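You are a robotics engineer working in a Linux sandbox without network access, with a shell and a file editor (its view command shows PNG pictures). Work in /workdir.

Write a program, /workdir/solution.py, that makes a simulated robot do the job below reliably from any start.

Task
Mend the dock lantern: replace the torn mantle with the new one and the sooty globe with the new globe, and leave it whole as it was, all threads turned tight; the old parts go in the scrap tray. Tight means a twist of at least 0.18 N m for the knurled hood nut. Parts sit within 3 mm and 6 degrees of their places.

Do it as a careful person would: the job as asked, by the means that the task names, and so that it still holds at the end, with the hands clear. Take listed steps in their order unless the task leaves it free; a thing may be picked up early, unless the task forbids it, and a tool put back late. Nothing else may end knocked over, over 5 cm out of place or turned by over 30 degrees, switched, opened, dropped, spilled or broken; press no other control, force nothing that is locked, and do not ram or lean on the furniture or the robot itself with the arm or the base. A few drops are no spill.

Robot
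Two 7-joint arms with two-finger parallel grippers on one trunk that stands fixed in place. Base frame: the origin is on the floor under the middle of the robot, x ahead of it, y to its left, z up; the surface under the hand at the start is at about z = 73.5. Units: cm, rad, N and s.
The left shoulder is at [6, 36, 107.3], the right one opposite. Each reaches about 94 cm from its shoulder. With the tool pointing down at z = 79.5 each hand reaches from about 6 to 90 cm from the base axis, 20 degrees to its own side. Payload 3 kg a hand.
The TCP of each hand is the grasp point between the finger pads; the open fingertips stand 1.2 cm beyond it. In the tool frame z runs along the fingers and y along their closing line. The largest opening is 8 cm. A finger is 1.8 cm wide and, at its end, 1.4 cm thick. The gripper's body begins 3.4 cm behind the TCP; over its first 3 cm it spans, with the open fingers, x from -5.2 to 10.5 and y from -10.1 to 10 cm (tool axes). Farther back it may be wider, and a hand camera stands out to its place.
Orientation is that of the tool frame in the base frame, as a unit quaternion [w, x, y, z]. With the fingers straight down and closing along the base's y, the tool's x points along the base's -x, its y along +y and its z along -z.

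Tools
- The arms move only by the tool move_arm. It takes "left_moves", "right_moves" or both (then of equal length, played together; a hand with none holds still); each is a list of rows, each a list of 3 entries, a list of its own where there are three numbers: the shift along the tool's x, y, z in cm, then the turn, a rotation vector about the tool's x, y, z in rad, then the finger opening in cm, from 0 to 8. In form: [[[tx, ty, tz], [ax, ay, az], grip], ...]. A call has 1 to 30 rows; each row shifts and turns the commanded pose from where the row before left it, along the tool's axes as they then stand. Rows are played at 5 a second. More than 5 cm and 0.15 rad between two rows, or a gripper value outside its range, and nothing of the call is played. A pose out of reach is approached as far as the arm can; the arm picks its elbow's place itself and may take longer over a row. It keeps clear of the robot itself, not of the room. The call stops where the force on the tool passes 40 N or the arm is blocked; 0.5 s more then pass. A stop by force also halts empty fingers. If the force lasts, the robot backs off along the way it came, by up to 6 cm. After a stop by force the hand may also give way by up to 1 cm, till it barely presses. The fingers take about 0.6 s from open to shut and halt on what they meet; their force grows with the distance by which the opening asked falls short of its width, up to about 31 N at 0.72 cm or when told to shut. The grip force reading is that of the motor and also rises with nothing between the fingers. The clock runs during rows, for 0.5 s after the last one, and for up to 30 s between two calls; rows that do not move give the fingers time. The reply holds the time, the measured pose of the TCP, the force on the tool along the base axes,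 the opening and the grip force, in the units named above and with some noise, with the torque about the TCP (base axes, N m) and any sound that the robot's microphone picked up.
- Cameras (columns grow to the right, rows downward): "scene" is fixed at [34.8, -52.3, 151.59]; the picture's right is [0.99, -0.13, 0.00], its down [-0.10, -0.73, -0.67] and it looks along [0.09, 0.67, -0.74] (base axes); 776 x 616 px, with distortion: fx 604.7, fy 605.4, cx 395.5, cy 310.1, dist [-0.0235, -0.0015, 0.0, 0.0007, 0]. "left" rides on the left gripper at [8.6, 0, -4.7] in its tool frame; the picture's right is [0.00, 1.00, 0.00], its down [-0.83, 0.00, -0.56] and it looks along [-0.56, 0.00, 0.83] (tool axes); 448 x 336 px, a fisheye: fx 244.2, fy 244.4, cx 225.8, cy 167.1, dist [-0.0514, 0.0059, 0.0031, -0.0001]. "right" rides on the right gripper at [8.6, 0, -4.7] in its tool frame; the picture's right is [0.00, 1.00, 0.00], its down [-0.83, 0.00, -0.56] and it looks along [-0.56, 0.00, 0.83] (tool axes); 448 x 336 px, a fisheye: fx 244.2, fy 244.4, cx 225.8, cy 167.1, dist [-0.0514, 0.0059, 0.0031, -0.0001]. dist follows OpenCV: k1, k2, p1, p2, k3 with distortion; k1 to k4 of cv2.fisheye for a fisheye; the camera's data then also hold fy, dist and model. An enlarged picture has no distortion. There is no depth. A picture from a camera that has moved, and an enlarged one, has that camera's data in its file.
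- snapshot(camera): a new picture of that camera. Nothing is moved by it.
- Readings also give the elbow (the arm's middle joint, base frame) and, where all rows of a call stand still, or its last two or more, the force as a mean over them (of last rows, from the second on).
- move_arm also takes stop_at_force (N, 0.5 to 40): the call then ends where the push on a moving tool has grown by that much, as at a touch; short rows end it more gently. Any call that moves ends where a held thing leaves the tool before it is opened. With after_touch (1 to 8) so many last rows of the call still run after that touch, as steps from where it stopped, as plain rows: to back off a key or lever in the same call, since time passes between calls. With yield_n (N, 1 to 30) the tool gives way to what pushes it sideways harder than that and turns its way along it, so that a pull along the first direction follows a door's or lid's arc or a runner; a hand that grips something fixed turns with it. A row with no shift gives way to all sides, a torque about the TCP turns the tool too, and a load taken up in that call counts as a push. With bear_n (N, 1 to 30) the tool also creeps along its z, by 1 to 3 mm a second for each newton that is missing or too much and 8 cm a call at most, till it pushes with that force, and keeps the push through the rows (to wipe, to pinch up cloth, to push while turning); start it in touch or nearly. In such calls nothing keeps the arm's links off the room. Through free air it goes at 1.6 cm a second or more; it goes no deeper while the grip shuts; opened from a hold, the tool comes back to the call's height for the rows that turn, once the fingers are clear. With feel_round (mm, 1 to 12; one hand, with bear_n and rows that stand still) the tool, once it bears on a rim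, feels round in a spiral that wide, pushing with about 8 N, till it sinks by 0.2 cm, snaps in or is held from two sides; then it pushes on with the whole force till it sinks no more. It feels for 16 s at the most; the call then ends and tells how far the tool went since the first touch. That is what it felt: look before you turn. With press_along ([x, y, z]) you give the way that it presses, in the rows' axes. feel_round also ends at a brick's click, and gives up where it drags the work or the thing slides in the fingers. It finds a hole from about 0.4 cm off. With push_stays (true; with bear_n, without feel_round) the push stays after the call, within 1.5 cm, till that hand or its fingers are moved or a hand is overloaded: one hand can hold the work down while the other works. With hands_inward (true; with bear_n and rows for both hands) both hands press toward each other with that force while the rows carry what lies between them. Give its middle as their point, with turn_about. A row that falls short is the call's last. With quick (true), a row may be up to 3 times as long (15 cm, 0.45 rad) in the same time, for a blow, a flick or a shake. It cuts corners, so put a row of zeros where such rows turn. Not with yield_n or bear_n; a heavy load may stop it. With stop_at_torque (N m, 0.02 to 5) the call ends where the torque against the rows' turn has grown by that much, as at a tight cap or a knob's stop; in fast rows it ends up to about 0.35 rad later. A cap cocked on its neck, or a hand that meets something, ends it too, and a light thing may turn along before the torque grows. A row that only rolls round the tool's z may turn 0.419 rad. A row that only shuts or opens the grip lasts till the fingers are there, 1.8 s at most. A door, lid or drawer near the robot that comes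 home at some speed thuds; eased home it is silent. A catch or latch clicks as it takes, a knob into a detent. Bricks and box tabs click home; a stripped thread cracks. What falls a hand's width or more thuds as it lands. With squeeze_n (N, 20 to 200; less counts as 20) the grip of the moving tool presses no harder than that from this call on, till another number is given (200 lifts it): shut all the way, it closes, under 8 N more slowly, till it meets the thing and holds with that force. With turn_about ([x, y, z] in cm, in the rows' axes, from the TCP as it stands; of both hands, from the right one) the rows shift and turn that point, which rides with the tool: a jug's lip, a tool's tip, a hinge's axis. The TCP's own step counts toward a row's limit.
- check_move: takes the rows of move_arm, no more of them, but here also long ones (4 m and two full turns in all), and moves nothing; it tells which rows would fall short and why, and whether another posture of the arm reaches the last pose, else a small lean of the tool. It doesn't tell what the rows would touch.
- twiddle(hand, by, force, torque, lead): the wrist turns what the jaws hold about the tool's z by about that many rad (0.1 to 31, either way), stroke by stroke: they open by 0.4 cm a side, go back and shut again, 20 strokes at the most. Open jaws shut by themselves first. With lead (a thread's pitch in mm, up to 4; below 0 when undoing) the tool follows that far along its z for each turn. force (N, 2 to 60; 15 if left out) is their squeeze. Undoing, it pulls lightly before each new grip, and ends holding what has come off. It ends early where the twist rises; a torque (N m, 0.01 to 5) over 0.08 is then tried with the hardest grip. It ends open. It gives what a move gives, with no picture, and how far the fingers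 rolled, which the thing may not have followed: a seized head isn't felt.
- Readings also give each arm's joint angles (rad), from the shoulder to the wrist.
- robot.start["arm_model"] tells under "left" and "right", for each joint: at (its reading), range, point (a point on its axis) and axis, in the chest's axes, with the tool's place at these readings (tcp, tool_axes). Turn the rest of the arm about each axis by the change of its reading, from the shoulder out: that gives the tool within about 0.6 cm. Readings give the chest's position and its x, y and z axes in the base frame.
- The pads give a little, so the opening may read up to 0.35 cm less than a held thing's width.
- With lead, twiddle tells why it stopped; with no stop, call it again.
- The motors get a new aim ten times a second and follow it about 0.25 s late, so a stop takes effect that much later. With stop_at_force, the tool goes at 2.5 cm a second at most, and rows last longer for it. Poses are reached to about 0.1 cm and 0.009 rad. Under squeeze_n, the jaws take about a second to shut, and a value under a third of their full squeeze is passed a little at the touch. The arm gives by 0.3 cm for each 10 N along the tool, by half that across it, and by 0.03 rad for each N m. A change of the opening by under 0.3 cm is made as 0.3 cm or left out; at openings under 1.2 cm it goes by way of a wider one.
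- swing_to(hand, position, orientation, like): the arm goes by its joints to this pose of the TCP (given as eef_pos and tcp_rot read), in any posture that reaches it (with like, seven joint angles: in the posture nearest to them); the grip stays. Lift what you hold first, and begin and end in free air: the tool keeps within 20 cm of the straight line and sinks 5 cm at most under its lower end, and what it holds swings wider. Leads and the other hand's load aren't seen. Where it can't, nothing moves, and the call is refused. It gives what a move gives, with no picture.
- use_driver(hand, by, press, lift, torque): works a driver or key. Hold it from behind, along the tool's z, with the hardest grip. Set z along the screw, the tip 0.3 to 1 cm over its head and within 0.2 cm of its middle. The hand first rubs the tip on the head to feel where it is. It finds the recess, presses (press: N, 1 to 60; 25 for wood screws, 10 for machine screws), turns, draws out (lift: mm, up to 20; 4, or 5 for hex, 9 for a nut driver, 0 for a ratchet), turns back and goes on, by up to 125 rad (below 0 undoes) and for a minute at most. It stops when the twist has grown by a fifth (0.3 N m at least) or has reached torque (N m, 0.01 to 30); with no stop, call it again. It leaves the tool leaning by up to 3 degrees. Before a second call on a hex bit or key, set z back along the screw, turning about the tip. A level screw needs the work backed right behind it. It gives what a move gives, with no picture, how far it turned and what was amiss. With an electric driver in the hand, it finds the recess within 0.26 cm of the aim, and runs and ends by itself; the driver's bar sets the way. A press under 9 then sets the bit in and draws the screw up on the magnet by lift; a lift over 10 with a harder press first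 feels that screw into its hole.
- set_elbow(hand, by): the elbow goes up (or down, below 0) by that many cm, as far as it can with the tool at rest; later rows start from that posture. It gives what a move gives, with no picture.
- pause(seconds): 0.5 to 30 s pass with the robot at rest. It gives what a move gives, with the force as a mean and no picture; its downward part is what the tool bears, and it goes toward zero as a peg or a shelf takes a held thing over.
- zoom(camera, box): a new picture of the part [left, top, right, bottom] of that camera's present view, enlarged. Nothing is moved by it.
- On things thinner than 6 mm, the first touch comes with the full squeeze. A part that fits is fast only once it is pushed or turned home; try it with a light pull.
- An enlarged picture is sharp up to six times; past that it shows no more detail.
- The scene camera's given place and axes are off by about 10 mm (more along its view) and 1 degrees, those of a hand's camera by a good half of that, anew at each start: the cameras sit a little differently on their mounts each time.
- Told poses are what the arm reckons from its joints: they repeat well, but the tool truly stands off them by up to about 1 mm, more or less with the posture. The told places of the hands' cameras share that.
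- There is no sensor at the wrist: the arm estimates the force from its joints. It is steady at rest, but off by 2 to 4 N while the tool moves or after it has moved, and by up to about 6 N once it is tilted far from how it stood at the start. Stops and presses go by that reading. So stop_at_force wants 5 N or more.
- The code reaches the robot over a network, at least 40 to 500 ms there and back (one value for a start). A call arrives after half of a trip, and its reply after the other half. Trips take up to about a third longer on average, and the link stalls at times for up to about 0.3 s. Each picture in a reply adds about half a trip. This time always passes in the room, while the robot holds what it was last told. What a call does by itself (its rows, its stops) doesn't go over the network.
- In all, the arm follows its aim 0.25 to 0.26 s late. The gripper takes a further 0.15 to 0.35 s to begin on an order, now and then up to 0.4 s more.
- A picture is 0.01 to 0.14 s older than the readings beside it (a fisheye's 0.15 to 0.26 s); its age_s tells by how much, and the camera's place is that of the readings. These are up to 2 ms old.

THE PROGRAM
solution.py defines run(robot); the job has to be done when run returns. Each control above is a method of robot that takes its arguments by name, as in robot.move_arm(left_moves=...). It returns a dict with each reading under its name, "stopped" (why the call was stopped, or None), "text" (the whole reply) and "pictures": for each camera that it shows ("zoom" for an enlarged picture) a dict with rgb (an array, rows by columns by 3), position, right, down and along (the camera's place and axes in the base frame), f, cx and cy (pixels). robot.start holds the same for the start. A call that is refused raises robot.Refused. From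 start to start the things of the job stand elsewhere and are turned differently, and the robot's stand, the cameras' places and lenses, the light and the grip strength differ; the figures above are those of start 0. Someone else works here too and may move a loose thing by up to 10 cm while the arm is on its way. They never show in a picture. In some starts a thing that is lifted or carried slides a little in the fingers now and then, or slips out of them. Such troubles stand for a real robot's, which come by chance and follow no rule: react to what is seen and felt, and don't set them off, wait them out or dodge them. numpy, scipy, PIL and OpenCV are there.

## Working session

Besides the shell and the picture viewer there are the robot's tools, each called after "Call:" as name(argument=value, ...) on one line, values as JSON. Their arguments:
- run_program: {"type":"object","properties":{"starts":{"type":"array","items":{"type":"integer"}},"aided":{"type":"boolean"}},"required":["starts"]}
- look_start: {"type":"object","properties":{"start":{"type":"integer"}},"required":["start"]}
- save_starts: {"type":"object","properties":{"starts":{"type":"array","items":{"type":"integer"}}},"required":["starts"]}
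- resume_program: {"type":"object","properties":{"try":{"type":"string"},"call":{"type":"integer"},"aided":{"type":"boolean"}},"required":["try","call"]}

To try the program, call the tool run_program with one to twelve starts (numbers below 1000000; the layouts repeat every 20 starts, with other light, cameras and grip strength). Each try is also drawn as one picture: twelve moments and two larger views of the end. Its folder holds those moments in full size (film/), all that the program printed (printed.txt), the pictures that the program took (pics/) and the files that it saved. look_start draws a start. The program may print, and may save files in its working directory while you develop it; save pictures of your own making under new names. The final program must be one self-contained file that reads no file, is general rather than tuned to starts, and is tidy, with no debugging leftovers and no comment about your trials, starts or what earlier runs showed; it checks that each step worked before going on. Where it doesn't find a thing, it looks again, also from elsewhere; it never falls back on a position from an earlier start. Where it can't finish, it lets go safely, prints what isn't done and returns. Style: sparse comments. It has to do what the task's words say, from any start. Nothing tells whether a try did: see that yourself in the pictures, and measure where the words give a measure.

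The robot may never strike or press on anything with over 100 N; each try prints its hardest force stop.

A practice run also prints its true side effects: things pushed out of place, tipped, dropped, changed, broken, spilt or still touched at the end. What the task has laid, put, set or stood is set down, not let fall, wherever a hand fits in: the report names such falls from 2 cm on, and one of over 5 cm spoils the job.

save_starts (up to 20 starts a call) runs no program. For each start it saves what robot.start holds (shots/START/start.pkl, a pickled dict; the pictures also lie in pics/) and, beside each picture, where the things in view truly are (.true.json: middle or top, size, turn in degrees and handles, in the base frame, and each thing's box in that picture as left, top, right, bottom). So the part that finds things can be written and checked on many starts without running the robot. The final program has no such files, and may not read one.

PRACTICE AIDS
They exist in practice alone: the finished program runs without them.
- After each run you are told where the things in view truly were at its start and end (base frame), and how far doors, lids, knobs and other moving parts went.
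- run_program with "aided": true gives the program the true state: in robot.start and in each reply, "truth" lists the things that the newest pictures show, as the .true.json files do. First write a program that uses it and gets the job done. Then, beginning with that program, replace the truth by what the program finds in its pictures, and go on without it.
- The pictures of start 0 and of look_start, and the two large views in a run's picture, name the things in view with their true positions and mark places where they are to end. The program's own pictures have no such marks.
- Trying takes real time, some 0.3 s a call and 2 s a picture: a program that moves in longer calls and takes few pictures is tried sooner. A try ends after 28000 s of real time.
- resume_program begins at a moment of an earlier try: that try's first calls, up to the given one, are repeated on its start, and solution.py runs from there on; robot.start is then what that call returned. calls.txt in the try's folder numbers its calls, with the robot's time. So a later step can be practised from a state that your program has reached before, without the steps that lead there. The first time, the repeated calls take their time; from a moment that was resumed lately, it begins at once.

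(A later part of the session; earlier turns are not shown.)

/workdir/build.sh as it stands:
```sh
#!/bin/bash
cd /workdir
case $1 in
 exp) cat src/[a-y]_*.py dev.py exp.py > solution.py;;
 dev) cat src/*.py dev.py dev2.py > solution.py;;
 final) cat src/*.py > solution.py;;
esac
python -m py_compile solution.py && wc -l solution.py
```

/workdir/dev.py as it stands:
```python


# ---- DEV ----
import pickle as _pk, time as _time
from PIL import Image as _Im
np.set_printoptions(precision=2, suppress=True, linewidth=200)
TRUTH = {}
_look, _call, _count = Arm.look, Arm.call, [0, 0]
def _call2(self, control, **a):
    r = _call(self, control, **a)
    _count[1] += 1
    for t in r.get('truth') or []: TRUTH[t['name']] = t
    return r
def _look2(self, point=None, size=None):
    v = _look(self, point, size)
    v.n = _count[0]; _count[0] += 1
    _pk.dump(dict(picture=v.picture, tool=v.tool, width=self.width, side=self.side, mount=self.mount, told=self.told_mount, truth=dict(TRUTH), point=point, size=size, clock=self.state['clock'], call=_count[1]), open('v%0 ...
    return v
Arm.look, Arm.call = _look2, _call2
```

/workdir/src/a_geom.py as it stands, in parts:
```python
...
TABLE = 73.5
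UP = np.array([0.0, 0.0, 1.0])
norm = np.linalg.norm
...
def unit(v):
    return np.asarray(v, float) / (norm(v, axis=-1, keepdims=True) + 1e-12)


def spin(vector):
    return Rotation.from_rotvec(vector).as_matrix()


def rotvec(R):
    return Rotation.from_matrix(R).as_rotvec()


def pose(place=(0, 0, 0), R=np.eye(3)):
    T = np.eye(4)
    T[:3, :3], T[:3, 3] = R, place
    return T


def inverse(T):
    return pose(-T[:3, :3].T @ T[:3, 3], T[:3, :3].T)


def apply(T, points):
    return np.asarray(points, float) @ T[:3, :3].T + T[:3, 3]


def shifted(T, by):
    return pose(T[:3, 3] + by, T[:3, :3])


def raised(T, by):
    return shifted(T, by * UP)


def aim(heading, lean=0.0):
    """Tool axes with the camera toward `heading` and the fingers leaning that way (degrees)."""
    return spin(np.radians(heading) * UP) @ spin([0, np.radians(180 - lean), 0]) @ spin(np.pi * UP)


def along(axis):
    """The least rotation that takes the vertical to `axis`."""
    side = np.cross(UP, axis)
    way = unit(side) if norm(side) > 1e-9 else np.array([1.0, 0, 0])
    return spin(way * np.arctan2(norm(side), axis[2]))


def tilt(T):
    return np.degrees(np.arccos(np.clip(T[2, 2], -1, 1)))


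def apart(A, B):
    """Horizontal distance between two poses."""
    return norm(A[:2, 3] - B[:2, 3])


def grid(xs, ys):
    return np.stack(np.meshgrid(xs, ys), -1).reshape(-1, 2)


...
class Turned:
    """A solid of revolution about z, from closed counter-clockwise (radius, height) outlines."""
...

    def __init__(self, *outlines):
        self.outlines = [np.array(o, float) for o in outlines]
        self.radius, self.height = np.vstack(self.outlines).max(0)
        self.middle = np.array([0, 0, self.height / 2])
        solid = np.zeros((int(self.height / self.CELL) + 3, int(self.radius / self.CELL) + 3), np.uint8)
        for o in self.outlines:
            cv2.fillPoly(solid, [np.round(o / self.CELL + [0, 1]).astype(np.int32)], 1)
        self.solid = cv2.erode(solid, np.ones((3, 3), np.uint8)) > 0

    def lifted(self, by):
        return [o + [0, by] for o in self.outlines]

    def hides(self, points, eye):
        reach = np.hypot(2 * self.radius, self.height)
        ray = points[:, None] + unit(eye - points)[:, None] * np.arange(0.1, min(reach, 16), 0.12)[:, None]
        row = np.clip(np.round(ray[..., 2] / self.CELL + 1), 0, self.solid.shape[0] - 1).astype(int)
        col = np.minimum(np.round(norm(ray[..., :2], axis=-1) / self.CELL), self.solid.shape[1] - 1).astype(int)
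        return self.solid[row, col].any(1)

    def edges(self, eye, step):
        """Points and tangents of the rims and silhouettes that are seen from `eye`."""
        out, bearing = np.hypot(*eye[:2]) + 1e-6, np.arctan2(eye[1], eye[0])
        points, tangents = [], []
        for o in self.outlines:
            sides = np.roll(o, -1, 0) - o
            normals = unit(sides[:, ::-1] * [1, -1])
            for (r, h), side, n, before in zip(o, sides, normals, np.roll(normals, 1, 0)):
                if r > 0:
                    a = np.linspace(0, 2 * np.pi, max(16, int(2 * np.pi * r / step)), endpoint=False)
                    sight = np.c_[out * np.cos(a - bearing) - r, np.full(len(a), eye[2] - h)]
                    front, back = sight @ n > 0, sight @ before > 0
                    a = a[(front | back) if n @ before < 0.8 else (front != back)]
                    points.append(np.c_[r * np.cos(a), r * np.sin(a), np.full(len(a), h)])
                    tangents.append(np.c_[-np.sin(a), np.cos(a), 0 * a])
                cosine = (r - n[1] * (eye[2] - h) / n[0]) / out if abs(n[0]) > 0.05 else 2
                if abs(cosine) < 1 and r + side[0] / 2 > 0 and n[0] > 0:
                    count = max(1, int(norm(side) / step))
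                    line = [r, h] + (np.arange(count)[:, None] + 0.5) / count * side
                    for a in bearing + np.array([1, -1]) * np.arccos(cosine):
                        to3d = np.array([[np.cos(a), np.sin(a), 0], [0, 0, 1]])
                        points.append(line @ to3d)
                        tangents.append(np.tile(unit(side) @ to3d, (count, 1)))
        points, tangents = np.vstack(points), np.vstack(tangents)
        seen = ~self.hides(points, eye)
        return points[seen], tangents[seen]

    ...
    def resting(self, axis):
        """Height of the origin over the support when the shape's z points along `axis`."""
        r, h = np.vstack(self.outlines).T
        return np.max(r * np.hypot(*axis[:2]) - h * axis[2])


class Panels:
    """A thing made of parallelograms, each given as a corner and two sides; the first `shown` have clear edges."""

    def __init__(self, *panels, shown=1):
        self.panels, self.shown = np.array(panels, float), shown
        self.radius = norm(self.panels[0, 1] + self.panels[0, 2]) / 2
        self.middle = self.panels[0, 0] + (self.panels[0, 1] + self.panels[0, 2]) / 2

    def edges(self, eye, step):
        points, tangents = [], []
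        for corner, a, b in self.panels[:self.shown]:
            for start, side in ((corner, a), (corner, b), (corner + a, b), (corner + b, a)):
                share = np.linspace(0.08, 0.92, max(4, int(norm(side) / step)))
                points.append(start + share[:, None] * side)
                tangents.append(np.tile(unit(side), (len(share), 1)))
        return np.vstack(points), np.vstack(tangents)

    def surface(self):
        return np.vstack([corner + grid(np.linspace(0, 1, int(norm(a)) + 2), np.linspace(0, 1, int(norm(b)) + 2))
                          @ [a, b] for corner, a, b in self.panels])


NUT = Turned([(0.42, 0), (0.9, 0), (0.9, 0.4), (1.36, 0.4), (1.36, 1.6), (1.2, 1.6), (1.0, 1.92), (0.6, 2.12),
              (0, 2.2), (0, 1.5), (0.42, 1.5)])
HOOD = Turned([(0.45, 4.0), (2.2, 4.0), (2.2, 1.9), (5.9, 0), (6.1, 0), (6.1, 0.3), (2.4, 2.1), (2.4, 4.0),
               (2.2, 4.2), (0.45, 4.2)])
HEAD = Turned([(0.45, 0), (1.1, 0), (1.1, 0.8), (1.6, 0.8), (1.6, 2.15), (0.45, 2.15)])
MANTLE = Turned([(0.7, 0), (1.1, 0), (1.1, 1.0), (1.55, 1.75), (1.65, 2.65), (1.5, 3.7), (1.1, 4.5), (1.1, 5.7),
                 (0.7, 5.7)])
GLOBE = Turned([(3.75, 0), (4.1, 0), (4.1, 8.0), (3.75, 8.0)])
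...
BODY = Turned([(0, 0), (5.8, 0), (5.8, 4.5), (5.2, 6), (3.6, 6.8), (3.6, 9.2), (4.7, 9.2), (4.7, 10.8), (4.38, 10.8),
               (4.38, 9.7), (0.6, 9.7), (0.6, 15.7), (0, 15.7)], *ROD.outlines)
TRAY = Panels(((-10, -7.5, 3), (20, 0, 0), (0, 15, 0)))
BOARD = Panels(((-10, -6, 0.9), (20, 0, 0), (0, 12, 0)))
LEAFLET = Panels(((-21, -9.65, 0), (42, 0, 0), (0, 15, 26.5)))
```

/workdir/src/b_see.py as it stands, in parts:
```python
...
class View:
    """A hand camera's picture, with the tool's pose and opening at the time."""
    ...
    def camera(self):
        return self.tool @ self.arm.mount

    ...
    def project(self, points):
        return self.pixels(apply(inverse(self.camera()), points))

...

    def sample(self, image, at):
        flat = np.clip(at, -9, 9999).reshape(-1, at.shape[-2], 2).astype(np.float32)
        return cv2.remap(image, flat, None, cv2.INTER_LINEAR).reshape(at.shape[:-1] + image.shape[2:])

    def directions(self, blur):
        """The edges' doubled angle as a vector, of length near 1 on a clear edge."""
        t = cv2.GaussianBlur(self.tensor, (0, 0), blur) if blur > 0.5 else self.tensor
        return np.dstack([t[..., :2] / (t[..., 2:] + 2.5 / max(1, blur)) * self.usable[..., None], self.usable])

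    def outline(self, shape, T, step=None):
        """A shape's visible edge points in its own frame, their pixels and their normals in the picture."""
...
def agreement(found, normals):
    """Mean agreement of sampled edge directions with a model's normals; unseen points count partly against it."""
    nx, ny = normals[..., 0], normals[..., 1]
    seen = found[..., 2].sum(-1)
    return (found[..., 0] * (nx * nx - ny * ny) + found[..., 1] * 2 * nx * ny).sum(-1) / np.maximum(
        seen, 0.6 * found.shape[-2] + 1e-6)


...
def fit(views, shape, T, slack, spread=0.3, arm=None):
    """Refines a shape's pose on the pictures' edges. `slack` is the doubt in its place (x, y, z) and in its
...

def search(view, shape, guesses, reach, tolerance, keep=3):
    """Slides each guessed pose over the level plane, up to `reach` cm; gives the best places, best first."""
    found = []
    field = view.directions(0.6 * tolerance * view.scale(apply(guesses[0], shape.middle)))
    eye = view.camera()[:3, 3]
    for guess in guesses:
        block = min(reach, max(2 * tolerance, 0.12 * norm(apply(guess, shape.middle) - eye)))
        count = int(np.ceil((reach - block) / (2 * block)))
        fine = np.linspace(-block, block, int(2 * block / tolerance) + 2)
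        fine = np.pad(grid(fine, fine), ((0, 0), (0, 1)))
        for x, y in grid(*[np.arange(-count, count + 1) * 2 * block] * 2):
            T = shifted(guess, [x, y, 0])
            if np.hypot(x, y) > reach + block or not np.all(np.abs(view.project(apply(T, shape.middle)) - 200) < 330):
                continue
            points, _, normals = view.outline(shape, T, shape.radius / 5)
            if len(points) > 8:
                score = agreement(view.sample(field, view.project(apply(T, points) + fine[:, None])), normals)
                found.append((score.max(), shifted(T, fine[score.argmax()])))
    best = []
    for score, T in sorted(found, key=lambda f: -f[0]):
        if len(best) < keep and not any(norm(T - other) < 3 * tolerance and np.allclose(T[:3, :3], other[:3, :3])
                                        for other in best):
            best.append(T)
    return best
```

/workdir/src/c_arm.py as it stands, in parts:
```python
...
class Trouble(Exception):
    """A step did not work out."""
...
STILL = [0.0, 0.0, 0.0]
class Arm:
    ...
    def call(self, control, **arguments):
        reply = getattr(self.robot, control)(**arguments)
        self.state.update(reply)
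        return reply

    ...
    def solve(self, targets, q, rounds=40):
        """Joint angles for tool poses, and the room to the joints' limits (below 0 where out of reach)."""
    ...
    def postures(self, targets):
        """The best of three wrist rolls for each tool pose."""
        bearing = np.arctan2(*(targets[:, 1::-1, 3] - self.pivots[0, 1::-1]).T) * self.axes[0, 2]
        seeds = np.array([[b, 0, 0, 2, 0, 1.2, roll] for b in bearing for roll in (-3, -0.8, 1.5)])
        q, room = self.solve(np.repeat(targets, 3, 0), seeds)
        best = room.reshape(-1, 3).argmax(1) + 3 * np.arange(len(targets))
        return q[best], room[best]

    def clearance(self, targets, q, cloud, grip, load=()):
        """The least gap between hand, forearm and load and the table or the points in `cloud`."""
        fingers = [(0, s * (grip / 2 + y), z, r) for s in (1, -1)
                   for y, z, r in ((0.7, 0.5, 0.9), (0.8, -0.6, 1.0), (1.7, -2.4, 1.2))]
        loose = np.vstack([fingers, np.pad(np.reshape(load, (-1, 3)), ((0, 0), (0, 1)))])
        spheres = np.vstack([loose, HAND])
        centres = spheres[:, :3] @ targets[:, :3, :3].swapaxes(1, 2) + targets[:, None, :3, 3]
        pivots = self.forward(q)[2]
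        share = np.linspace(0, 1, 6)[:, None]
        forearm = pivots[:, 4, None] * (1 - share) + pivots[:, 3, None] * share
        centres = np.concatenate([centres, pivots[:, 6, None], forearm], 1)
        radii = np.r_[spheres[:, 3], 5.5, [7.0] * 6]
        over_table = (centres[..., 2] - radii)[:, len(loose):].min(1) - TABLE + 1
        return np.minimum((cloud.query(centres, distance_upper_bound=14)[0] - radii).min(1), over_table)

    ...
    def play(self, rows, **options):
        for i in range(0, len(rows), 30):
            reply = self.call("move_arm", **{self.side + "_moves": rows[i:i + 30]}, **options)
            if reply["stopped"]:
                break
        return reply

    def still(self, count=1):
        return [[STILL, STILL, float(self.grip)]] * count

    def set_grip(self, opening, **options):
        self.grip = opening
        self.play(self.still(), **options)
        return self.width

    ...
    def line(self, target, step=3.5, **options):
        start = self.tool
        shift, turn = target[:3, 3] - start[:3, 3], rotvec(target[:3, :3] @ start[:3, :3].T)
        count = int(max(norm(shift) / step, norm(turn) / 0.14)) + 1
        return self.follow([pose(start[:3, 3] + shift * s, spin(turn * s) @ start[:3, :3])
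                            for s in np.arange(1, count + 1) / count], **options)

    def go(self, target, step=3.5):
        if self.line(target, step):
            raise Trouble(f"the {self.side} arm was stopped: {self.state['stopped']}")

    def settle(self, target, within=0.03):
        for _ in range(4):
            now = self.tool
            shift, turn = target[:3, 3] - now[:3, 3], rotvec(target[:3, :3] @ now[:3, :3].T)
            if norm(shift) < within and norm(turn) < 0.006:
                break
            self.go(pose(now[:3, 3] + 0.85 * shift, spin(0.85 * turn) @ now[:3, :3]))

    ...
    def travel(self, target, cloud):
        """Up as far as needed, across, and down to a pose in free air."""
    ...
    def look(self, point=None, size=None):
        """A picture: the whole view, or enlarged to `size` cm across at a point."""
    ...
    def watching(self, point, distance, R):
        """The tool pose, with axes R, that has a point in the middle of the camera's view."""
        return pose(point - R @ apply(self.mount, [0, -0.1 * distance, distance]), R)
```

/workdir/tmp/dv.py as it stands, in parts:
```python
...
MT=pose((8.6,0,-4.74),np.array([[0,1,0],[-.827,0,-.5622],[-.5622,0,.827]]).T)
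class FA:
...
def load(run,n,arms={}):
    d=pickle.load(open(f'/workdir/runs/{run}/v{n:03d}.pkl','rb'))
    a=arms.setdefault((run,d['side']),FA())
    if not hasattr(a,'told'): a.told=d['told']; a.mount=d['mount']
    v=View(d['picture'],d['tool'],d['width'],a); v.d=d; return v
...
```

View /workdir/tmp/m.png

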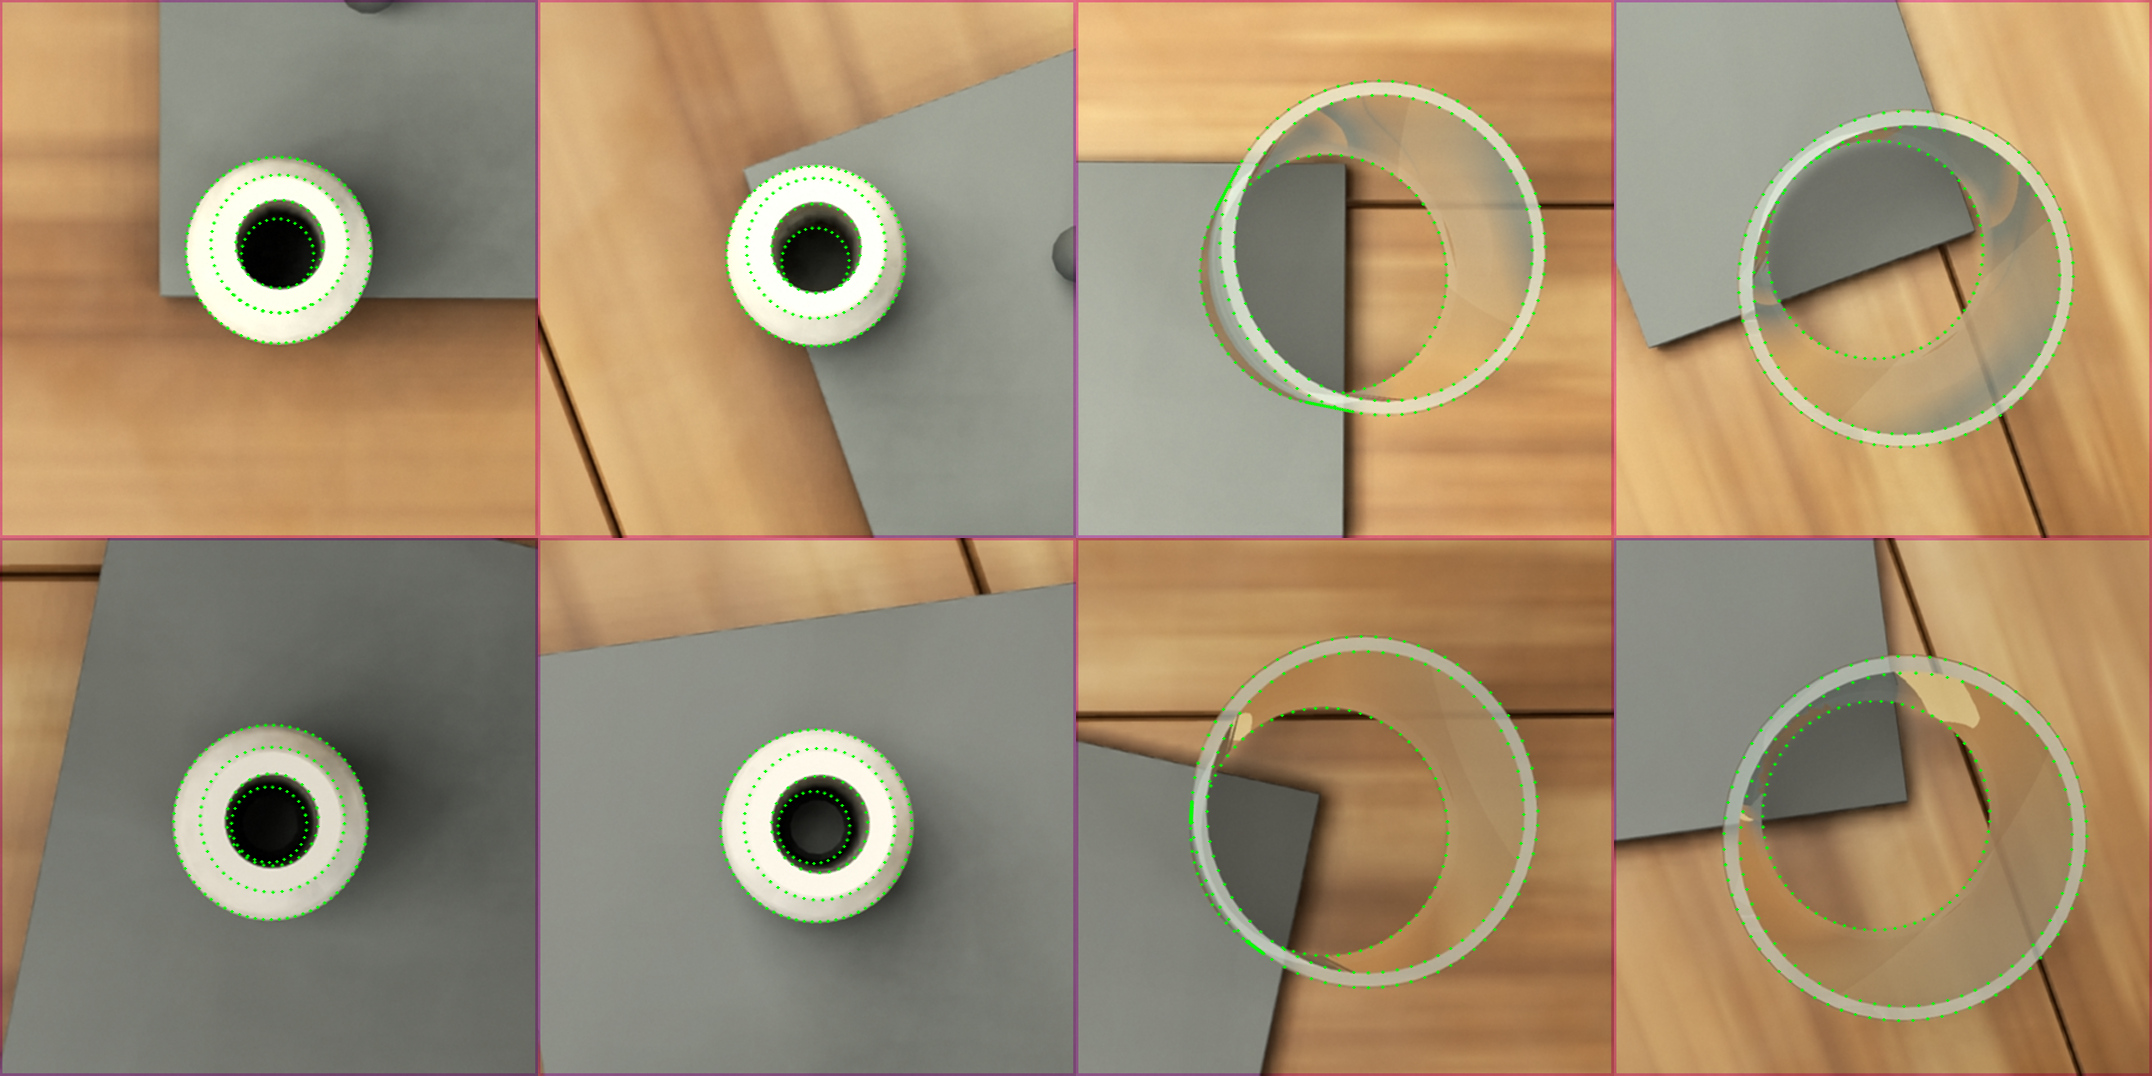

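```bash
cd /workdir && python - <<'E'
import re
p='src/a_geom.py'; s=open(p).read()
s=s.replace("count = max(1, int(norm(side) / step))\n","count = max(1, int(norm(side) / step * min(1, 0.2 + out / abs(eye[2] - h))))\n")
open(p,'w').write(s)
E
cat > tmp/t4.py <<'E'
exec(open('/workdir/tmp/dv.py').read())
CAP=Turned(*HOOD.lifted(16.9),*NUT.lifted(21.1))
TT=pickle.load(open('tmp/truth.pkl','rb'))
def startview(s,side):
    st=pickle.load(open(f'shots/{s}/start.pkl','rb')); p=st['pictures'][side]; A=FA()
    return View(p,pose(p['position'],np.c_[p['right'],p['down'],p['along']])@inverse(MT),8,A)
def yaws(c,a): return [pose(c,spin(np.radians(x)*UP)) for x in a]
def lying(sh,c,tl,n=12):
    o=[]
    for a in np.arange(n)*2*np.pi/n:
        ax=np.array([np.sin(np.radians(tl))*np.cos(a),np.sin(np.radians(tl))*np.sin(a),np.cos(np.radians(tl))])
        o.append(pose(np.array(c)+sh.resting(ax)*UP-ax*[1,1,0]*sh.height/2,along(ax)))
    return o
J=[('dock lantern',CAP,lambda:[pose((45,3,73.5))],30,.5,0,[3,3,2,0,0,0]),
('scrap tray',TRAY,lambda:yaws((52,-25,73.5),range(0,180,8)),30,1.,0,[3,3,1,0,0,.2]),
('lantern spares board',BOARD,lambda:yaws((52,30,73.5),range(0,180,8)),28,1.,1,[3,3,1,0,0,.2]),
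('lantern leaflet',LEAFLET,lambda:yaws((84,8,73.5),range(-120,-59,5)),28,1.5,0,[3,3,1,0,0,.2]),
('new mantle',MANTLE,lambda:[pose((54,28,74))]+lying(MANTLE,(54,28,73.5),99),28,.3,1,[3,3,1,.1,.1,0]),
('new globe',GLOBE,lambda:[pose((54,33,74))],28,.4,1,[3,3,1,.15,.15,0])]
if __name__=='__main__':
  for nm,sh,gs,reach,tol,k,sl in J:
    print(nm)
    V=[(s,load(f'014_start{s}',k)) for s in (1,7,18,5)]+[(s,startview(s,('right','left')[k])) for s in (0,2,3,6,8,10,12,16)]
    for s,v in V:
        if nm not in TT[s]: continue
        t=time.time(); R=[fit([v],sh,T,sl,1.5*tol) for T in search(v,sh,gs(),reach,tol,5)]
        c=np.array(TT[s][nm]['centre'])
        print('  ',s,' '.join('%.2f@%.1f'%(q,norm((T[:3,3] if isinstance(sh,Panels) else apply(T,sh.middle))[:2]-c[:2])) for T,q in R),'t%.1f'%(time.time()-t))
E
python tmp/t4.py
```

```text
dock lantern
   1 0.71@1.1 0.52@29.9 0.32@6.0 0.34@43.1 0.25@16.3 t0.6
   7 0.67@0.8 0.36@31.7 0.33@32.3 0.32@28.3 0.32@53.6 t0.6
   18 0.70@0.7 0.27@15.5 0.46@41.8 0.25@23.2 0.30@40.1 t0.6
   5 0.73@0.4 0.35@7.9 0.35@26.9 0.28@31.5 0.21@28.1 t0.6
   0 0.28@28.3 0.24@5.5 0.21@40.1 0.26@10.6 0.22@30.0 t0.6
   2 0.72@0.4 0.26@21.5 0.27@7.4 0.25@9.8 0.24@22.7 t0.6
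   3 0.74@0.5 0.33@6.5 0.14@17.6 0.22@18.5 0.34@6.4 t0.6
   6 0.30@32.4 0.27@32.9 0.20@32.1 0.18@7.8 0.18@35.3 t0.6
   8 0.71@0.6 0.27@17.6 0.26@20.7 0.17@15.5 0.23@20.3 t0.7
   10 0.68@0.1 0.21@29.5 0.21@29.1 0.29@33.2 0.22@31.6 t0.7
   12 0.34@8.6 0.30@14.6 0.19@22.6 0.42@0.9 0.36@5.9 t0.6
   16 0.74@0.2 0.32@8.9 0.30@26.2 0.16@23.3 0.18@28.5 t0.6
scrap tray
   1 0.95@0.9 0.95@0.9 0.95@0.9 0.64@19.5 0.67@20.3 t0.5
   7 0.89@1.1 0.89@0.9 0.72@43.4 0.77@41.5 0.76@41.2 t0.4
   18 0.95@0.3 0.73@1.6 0.95@0.3 0.68@18.7 0.72@19.2 t0.5
   5 0.95@0.4 0.80@0.4 0.61@32.9 0.79@0.3 0.74@30.8 t0.4
   3 0.95@0.9 0.95@0.9 0.95@0.9 0.70@25.5 0.95@0.9 t0.6
   8 0.96@0.6 0.96@0.6 0.76@0.9 0.61@19.2 0.38@19.3 t0.6
   10 0.96@0.5 0.96@0.5 0.71@18.4 0.71@18.6 0.67@17.5 t0.6
   12 0.93@0.9 0.98@0.7 0.92@1.0 0.66@22.8 0.66@22.8 t0.5
   16 0.97@0.5 0.97@0.5 0.72@0.4 0.97@0.5 0.57@21.7 t0.6
lantern spares board
   1 0.84@1.5 0.84@1.5 0.58@23.8 0.60@28.3 0.58@21.1 t0.4
   7 0.78@0.4 0.63@24.1 0.78@0.4 0.56@25.6 0.63@24.1 t0.4
   18 0.86@0.5 0.86@0.5 0.45@18.1 0.68@17.6 0.68@17.6 t0.4
   0 0.77@0.6 0.43@1.5 0.45@24.0 0.50@23.3 0.63@21.9 t0.5
   3 0.80@0.2 0.80@0.2 0.64@36.7 0.72@34.4 0.63@36.5 t0.4
   6 0.34@25.0 0.30@22.5 0.58@21.7 0.47@20.4 0.65@21.4 t0.5
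   10 0.78@0.7 0.72@1.4 0.78@0.7 0.61@26.5 0.49@30.7 t0.4
   12 0.87@1.6 0.87@1.6 0.87@1.6 0.55@18.2 0.87@1.6 t0.4
   16 0.86@0.7 0.86@0.7 0.66@21.3 0.59@30.0 0.58@28.2 t0.3
lantern leaflet
   7 0.91@0.9 0.91@0.9 0.47@24.9 0.79@1.5 0.91@0.9 t0.2
   0 0.90@0.2 0.90@0.2 0.90@0.2 0.90@0.2 0.41@44.1 t0.2
   2 0.85@0.6 0.43@19.3 0.85@0.6 0.63@18.8 0.62@49.9 t0.2
   6 0.86@0.6 0.86@0.6 0.42@21.0 0.55@41.4 0.86@0.6 t0.2
new mantle
   1 0.53@43.0 0.50@41.6 0.51@12.6 0.53@16.4 0.47@24.8 t3.1
   7 0.75@0.2 0.51@51.4 0.59@50.2 0.49@27.5 0.45@50.2 t3.3
   18 0.66@0.4 0.30@39.0 0.34@20.5 0.52@36.6 0.41@35.5 t3.5
   5 0.70@0.4 0.50@30.6 0.50@29.2 0.44@31.0 0.42@34.9 t3.4
   0 0.85@0.6 0.67@34.5 0.62@31.6 0.53@47.5 0.61@31.0 t3.6
   2 0.61@39.2 0.59@0.4 0.65@40.6 0.56@1.2 0.65@39.2 t3.1
   3 0.80@0.5 0.74@0.4 0.60@38.2 0.57@15.3 0.24@14.4 t2.7
   6 0.79@1.2 0.23@12.8 0.66@38.4 0.22@14.9 0.62@38.6 t3.4
   8 0.80@0.6 0.61@20.8 0.57@24.7 0.55@19.5 0.49@25.3 t3.3
   10 0.79@0.6 0.61@32.6 0.47@10.6 0.50@31.2 0.48@16.1 t3.3
   12 0.64@31.3 0.64@38.0 0.62@37.8 0.59@37.9 0.64@1.7 t3.3
   16 0.84@0.7 0.32@25.8 0.68@37.7 0.52@10.6 0.49@8.2 t3.4
new globe
   1 0.54@1.8 0.52@32.5 0.39@33.5 0.41@25.1 0.37@29.1 t0.3
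   7 0.71@1.0 0.41@39.2 0.36@36.5 0.34@49.9 0.22@11.6 t0.3
   18 0.48@0.3 0.40@32.1 0.31@34.0 0.35@13.3 0.28@32.1 t0.3
   5 0.62@0.4 0.46@41.0 0.46@31.1 0.34@17.3 0.33@28.4 t0.4
   0 0.84@0.5 0.44@38.2 0.31@42.5 0.43@29.5 0.31@8.2 t0.4
   2 0.71@0.3 0.50@38.3 0.32@33.5 0.34@27.3 0.30@33.5 t0.4
   3 0.72@0.7 0.53@45.0 0.50@33.2 0.50@30.1 0.39@25.8 t0.4
   6 0.68@1.6 0.38@40.9 0.29@24.9 0.33@27.2 0.37@37.2 t0.4
   8 0.58@1.1 0.37@37.1 0.37@28.8 0.34@24.6 0.32@29.5 t0.4
   10 0.75@0.9 0.40@23.9 0.31@25.2 0.30@10.2 0.34@46.9 t0.4
   12 0.64@0.9 0.50@40.7 0.49@27.2 0.38@20.2 0.64@1.4 t0.4
   16 0.71@0.7 0.28@24.0 0.24@32.5 0.24@17.1 0.29@37.0 t0.3
```

```bash
cd /workdir && cat > tmp/t5.py <<'E'
__name__='x'
exec(open('/workdir/tmp/t4.py').read())
def col(v,sh,T):
    _,at,_=v.outline(sh,T); m=np.zeros(v.usable.shape,np.uint8); cv2.fillConvexPoly(m,cv2.convexHull(np.round(at).astype(np.int32)),1)
    px=v.lab[(m>0)&(v.usable>0)]
    if len(px)<20: return '   -   '
    L,a,b=np.median(px,0); return '%3.0f %3.0f %4.0f'%(L,np.hypot(a,b),np.degrees(np.arctan2(b,a)))
for s in range(20):
    v=startview(s,'left'); o=[]
    L,a,b=np.median(v.lab[v.usable>0],0); o.append('%3.0f %3.0f %4.0f'%(L,np.hypot(a,b),np.degrees(np.arctan2(b,a))))
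    for nm,sh,gs,reach,tol,k,sl in J:
        t=TT[s].get(nm)
        if not t: o.append('     -      '); continue
        c=np.array(t['centre'])
        T=pose(c*[1,1,0]+(73.5 if nm[:3]!='new' else 74.4)*UP,spin(np.radians(t['yaw'])*UP))
        if t['tilt']>50: T=lying(sh,c*[1,1,0]+73.5*UP,99)[0]
        T=search(v,sh,[T],1.5,tol); o.append(col(v,sh,T[0]) if T else '-')
    print('%2d'%s,' | '.join(o))
E
python tmp/t5.py
```

```text
 0  65  28   75 |  47  64   36 |      -       |  54   3  123 |  84   9   87 |  74   8   86 |  50   4  115
 1  59  23   77 |  44  60   35 |  86   1 -152 |  53   2 -162 |      -       |  88   3   91 |  53  17   80
 2  52  17   88 |  38  46   35 |      -       |      -       |  68   5  154 |  60   5 -148 |  37   4 -156
 3  54  23   70 |  41  61   36 |  90   1  -45 |  53   2 -152 |      -       |  87   2   70 |  52   2  159
 4  65  25   75 |  50  47   32 |  86   1  142 |  52   2 -157 |  85   6   92 |  73   3   90 |  44   1  173
 5  58  29   74 |  43  65   37 |  92   6   95 |      -       |      -       |  71   7   90 |  58  20   80
 6  62  26   76 |  61  31   72 |      -       |  45   3  132 |  78  10   94 |  79   6  103 |  53  16   79
 7  65  28   79 |    -    |  85   9  102 |  48   6  117 |  81  13   94 |  83   9   99 |  64  14   96
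 8  57  25   73 |  43  66   36 |  95   0    0 |      -       |      -       |  69   3   79 |  59  13   82
 9  67  35   69 |  48  76   38 |  89  11   71 |  52   8   83 |  83  19   72 |  76  12   74 |  65  23   74
10  57  22   80 |  43  54   35 |  80   2 -148 |  50   3 -165 |      -       |  63   2  157 |  41   2 -178
11  60  25   73 |  45  61   35 |  64   3   77 |  52   1  174 |      -       |  64   3   93 |  59   9   91
12  62  29   70 |  46  66   35 |  94   3   74 |  56   2  109 |      -       |  96   5   74 |  53  14   76
13  66  26   78 |  48  67   36 |      -       |      -       |      -       |  79   3   96 |  58  17   80
14  60  21   76 |    -    |  91   0   88 |      -       |  76   7   87 |  83   3   84 |    -   
15  61  24   78 |  45  51   36 |  76   2  130 |  49   3  167 |  79   6   98 |  50  27   68 |  49  10   87
16  64  25   80 |  45  63   36 |  92   2 -177 |  53   3  158 |      -       |  77   2  139 |  57  16   86
17  60  28   73 |  45  61   36 |      -       |  58   2  136 |      -       |  68   4   91 |  56  18   77
18  64  23   77 |  47  67   35 |  98   1 -154 |  55   5 -123 |      -       |  82   2 -138 |  62  11   92
19  56  25   72 |  44  55   35 |  83   2   39 |  49   1  132 |      -       |  66   3   65 |  52  13   76
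```

```bash
cd /workdir && ls src && grep -rh "come off\|twist" runs/0*/printed.txt | cut -c1-420 | sort | uniq | head
```

```text
a_geom.py
b_see.py
c_arm.py
  | clock: 186.8 ; fingers rolled: -6.981 ; strokes: 3 ; stopped: it has come off its thread and is still held | stopped it has come off its thread and is still held
  | clock: 445.2 ; fingers rolled: 4.608 ; strokes: 4 ; stopped: the twist at the wrist rose to the torque asked for | stopped the twist at the wrist rose to the torque asked for
```

```bash
cd /workdir && python - <<'E'
p='src/a_geom.py'; s=open(p).read()
a=s.index('    def __init__(self, *outlines):'); b=s.index('    def lifted')
s=s[:a]+'''    def __init__(self, *outlines, among=()):
        """`among` are the outlines of other solids on the same axis, which may hide this one."""
        self.outlines = [np.array(o, float) for o in outlines]
        corners = np.vstack(self.outlines)
        self.radius, self.height = corners.max(0)
        self.middle = UP * (corners[:, 1].min() + self.height) / 2
        columns, rows = (np.vstack([corners, *among]).max(0) / self.CELL).astype(int) + 3
        solid = np.zeros((rows, columns), np.uint8)
        for o in [*self.outlines, *among]:
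            cv2.fillPoly(solid, [np.round(o / self.CELL + [0, 1]).astype(np.int32)], 1)
        self.solid = cv2.erode(solid, np.ones((3, 3), np.uint8)) > 0

'''+s[b:]
s=s.replace("reach = np.hypot(2 * self.radius, self.height)","reach = norm(np.multiply(self.solid.shape, [1, 2])) * self.CELL")
a=s.index('class Panels'); b=s.index('NUT = Turned')
s=s[:a]+'''class Panels:
    """A thing known by the edges of a parallelogram (a corner and two sides) and filled by `solid` ones."""

    def __init__(self, face, *solid):
        self.face, self.solid = np.array(face, float), np.array(solid or [face], float)
        self.radius = norm(self.face[1] + self.face[2]) / 2
        self.middle = self.face[0] + (self.face[1] + self.face[2]) / 2

    def edges(self, eye, step):
        corner, a, b = self.face
        points, tangents = [], []
        for start, side in ((corner, a), (corner, b), (corner + a, b), (corner + b, a)):
            share = np.linspace(0.08, 0.92, max(4, int(norm(side) / step)))
            points.append(start + share[:, None] * side)
            tangents.append(np.tile(unit(side), (len(share), 1)))
        return np.vstack(points), np.vstack(tangents)

    def surface(self):
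        return np.vstack([corner + grid(np.linspace(0, 1, int(norm(a)) + 2), np.linspace(0, 1, int(norm(b)) + 2))
                          @ [a, b] for corner, a, b in self.solid])


'''+s[b:]
a=s.index('TRAY = Panels')
s=s[:a]+'''TRAY = Panels(((-10, -7.5, 3), (20, 0, 0), (0, 15, 0)),
              *[((-10, y, 0), (20, 0, 0), (0, 0, 3)) for y in (-7.5, 7.5)],
              *[((x, -7.5, 0), (0, 15, 0), (0, 0, 3)) for x in (-10, 10)])
BOARD = Panels(*[((-10, -6, 0.9), (20, 0, 0), (0, 12, 0))] * 2,
               *[((x, 0, 0.9), (1, 0, 0), (0, 0, 2)) for x in (-6, 5)])
LEAFLET = Panels(*[((-21, -9.65, 0), (42, 0, 0), (0, 15, 26.5))] * 2, ((-21, 9.65, 0), (42, 0, 0), (0, -10, 16)))
TRAY_FLOOR, BOARD_TOP, ROD_TOP = 0.4, 0.9, 22.4
'''
open(p,'w').write(s)

p='src/b_see.py'; s=open(p).read()
s=s.replace('''    def sample(self, image, at):''','''    def ignore(self, shape, T):
        """Leaves out the pixels that a thing covers."""
        hull = cv2.convexHull(np.round(self.project(apply(T, shape.surface()))).astype(np.int32))
        cv2.fillConvexPoly(self.usable, hull, 0)
        cv2.polylines(self.usable, [hull], True, 0, 5)

    def colour(self, name):
        """Which pixels are red, grey or white, judged against the table's wood."""
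        light, a, b = self.lab.transpose(2, 0, 1)
        chroma, hue = np.hypot(a, b), np.degrees(np.arctan2(b, a))
        wood = (hue > 58) & (hue < 100) & (chroma > 12)
        wood_light, wood_chroma = (np.percentile(x[wood], 60) if wood.any() else 25 for x in (light, chroma))
        grey = chroma < 0.6 * wood_chroma
        return {"red": (chroma > 30) & (hue > 10) & (hue < 48), "grey": grey,
                "white": grey & (light > 0.9 * wood_light)}[name].astype(np.float32)

    def sample(self, image, at):''')
a=s.index('def search(')
s=s[:a]+'''def search(view, shape, guesses, reach, tolerance, keep=3, colour=None):
    """Slides each guessed pose over the level plane, up to `reach` cm; gives the best places, best first."""
    scale = view.scale(apply(guesses[0], shape.middle))
    field = view.directions(0.6 * tolerance * scale)
    tint = cv2.blur(view.colour(colour), (int(shape.radius * scale) | 1,) * 2) if colour else view.usable * 0 + 1
    eye, found = view.camera()[:3, 3], []
    for guess in guesses:
        block = min(reach, max(2 * tolerance, 0.12 * norm(apply(guess, shape.middle) - eye)))
        count = int(np.ceil((reach - block) / (2 * block)))
        fine = np.linspace(-block, block, int(2 * block / tolerance) + 2)
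        fine = np.pad(grid(fine, fine), ((0, 0), (0, 1)))
        for x, y in grid(*[np.arange(-count, count + 1) * 2 * block] * 2):
            T = shifted(guess, [x, y, 0])
            middles = view.project(apply(T, shape.middle) + fine)
            weight = np.minimum(1, 0.3 + 1.4 * view.sample(tint, middles))
            if np.hypot(x, y) > reach + block or weight.max() < 0.5:
                continue
            points, _, normals = view.outline(shape, T, shape.radius / 5)
            if len(points) > 8:
                at = view.project(apply(T, points) + fine[:, None])
                score = weight * agreement(view.sample(field, at), normals)
                found.append((score.max(), shifted(T, fine[score.argmax()])))
    best = []
    for score, T in sorted(found, key=lambda f: -f[0]):
        if len(best) < keep and not any(norm(T - other) < 3 * tolerance and np.allclose(T[:3, :3], other[:3, :3])
                                        for other in best):
            best.append(T)
    return best
'''
open(p,'w').write(s)

p='src/c_arm.py'; s=open(p).read()
s=s.replace('''    def clearance(self, targets, q, cloud, grip, load=()):
        """The least gap between hand, forearm and load and the table or the points in `cloud`."""''','''    def clearance(self, targets, q, cloud, grip, load=(), landing=False):
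        """The least gap from hand, forearm and load to the points in `cloud` and to the table, which fingers and
        load may touch when `landing`."""''')
s=s.replace("[:, len(loose):].min(1) - TABLE + 1","[:, len(loose) * landing:].min(1) - TABLE + 0.5")
open(p,'w').write(s)
E
cat > src/z_job.py <<'E'


# ---- the things ----

class Thing:
    """Something on the table: its shape, its colour if that helps to find it, and its pose once found."""

    def __init__(self, name, shape, colour=None):
        self.name, self.shape, self.colour, self.pose = name, shape, colour, None

    @property
    def middle(self):
        return apply(self.pose, self.shape.middle)

    def points(self):
        return apply(self.pose, self.shape.surface())

    def guesses(self, place):
        return [pose([*place[:2], TABLE], spin(np.radians(a) * UP))
                for a in (range(-125, -54, 5) if self.shape is LEAFLET else range(0, 180, 8))]


class Part(Thing):
    """A part that goes on the lantern's rod.

    seat: height of its foot on the lantern; entry: how far over the seat its close fit begins; spot: where in
    its own frame the TCP takes it; leans: the hand's leans that clear the rod; widths: gripped and open."""

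    def __init__(self, name, shape, colour, seat, entry, spot, leans, widths, squeeze=200, lying=90):
        super().__init__(name, shape, colour)
        self.seat, self.entry, self.spot, self.leans = seat, entry, np.array(spot, float), leans
        self.width, self.opening = widths
        self.squeeze, self.lying = squeeze, lying
        self.hold = None

    @property
    def span(self):
        return 2.6 * self.shape.radius + 3

    def resting(self, place, slant, bearing=0.0):
        R = spin(bearing * UP) @ spin([0, np.radians(slant), 0])
        return pose([*(place - R @ self.shape.middle)[:2], TABLE + 0.4 + self.shape.resting(R[:, 2])], R)

    def guesses(self, place):
        sideways = [self.resting(place, self.lying, a) for a in np.radians(range(0, 360, 30))]
        return [self.resting(place, 0)] + (sideways if self.lying else [])


def on_axis(axis, place):
    return pose(place, along(axis))


def make_parts(kind, fresh):
    if kind == "mantle":
        return Part("new mantle" if fresh else "torn mantle", MANTLE, "white" if fresh else "grey", 9.7, 6.0,
                    (-0.2, 0, 5.9), (52, 47, 60), (2.1, 3.8), squeeze=20, lying=99)
    return Part("new globe" if fresh else "sooty globe", GLOBE, None, 9.7, 1.1, (-0.18, 3.93, 7.5), (45, 50),
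                (0.4, 1.7))


class Job:
    def __init__(self, robot):
        state = dict(robot.start)
        self.right, self.left = Arm(robot, "right", state), Arm(robot, "left", state)
        self.nut = Part("hood nut", NUT, None, 21.1, 1.3, (0, 0, 1.45), (0,), (2.7, 4.2))
        self.hood = Part("hood", HOOD, "red", 16.9, 1.5, (0, 0, 3.5), (0,), (4.7, 6.4), lying=None)
        self.head = Part("burner head", HEAD, None, 15.7, 6.7, (0, 0, 2.25), (48,), (3.0, 4.1))
        self.old_mantle, self.new_mantle = make_parts("mantle", False), make_parts("mantle", True)
        self.old_globe, self.new_globe = make_parts("globe", False), make_parts("globe", True)
        self.stack = [self.old_mantle, self.old_globe, self.head, self.hood, self.nut]
        self.parts = self.stack + [self.new_mantle, self.new_globe]
        self.cap = Turned(*HOOD.lifted(self.hood.seat), *NUT.lifted(self.nut.seat))
        self.lantern = Thing("lantern", BODY)
        self.tray, self.board = Thing("scrap tray", TRAY, "grey"), Thing("spares board", BOARD, "grey")
        self.leaflet = Thing("leaflet", LEAFLET, "grey")
        self.things = [self.lantern, self.tray, self.board, self.leaflet] + self.parts

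    # the room as known

    def known(self, *but):
        return [t for t in self.things if t.pose is not None and t not in but and getattr(t, "hold", None) is None]

    def cloud(self, *but):
        return cKDTree(np.vstack([np.zeros((1, 3))] + [t.points() for t in self.known(*but)]))

    def set_lantern(self, T):
        self.lantern.pose = T
        for part in self.stack:
            part.pose = raised(T, part.seat)

    def floor(self, place):
        for thing, half, top in ((self.tray, (10, 7.5), TRAY_FLOOR), (self.board, (10, 6), BOARD_TOP)):
            if thing.pose is not None and np.all(np.abs(apply(inverse(thing.pose), place)[:2]) < half):
                return TABLE + top
        return TABLE

    def choose(self, arm, options, cloud, grip, loads=None, rises=(5, 11), bonus=0.0):
        """The index of the tool pose with most room for the joints and the hand, or None if none will do."""
        targets = np.array(options)
        q, room = arm.postures(targets)
        gap = arm.clearance(targets, q, cloud, grip, () if loads is None else loads, landing=True)
        for rise in rises:
            higher = np.array([raised(T, rise) for T in options])
            q, more = arm.solve(higher, q, 12)
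            room = np.minimum(room, more)
            gap = np.minimum(gap, arm.clearance(higher, q, cloud, grip, landing=True))
        ease = np.minimum(1, [room / 0.6, gap / 3])
        change = np.abs(q - arm.joints).max(1)
        score = np.where((room > 0.1) & (gap > 0.15), ease.min(0) + 0.3 * ease.sum(0) - 0.05 * change + bonus, -9)
        return int(score.argmax()) if score.max() > -9 else None

    def go_and_watch(self, arm, point, distance, leans=(30,), headings=range(0, 360, 20)):
        cloud = self.cloud()
        for more in (0, 8, 16):
            options = [arm.watching(point, distance + more, aim(h, lean)) for h in headings for lean in leans]
            best = self.choose(arm, options, cloud, 8, rises=(-2.5, 5))
            if best is not None:
                arm.travel(options[best], cloud)
                return
        raise Trouble(f"the {arm.side} hand can't get over {np.round(point)}")

    def withdraw(self, arm):
        arm.travel(pose((42, 46 * arm.sign, TABLE + 42), aim(180)), self.cloud())

    # finding things

    def sight(self, view, thing, place, reach, shape=None, guesses=None):
        """Likely poses of a thing in a wide view, best first."""
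        shape = shape or thing.shape
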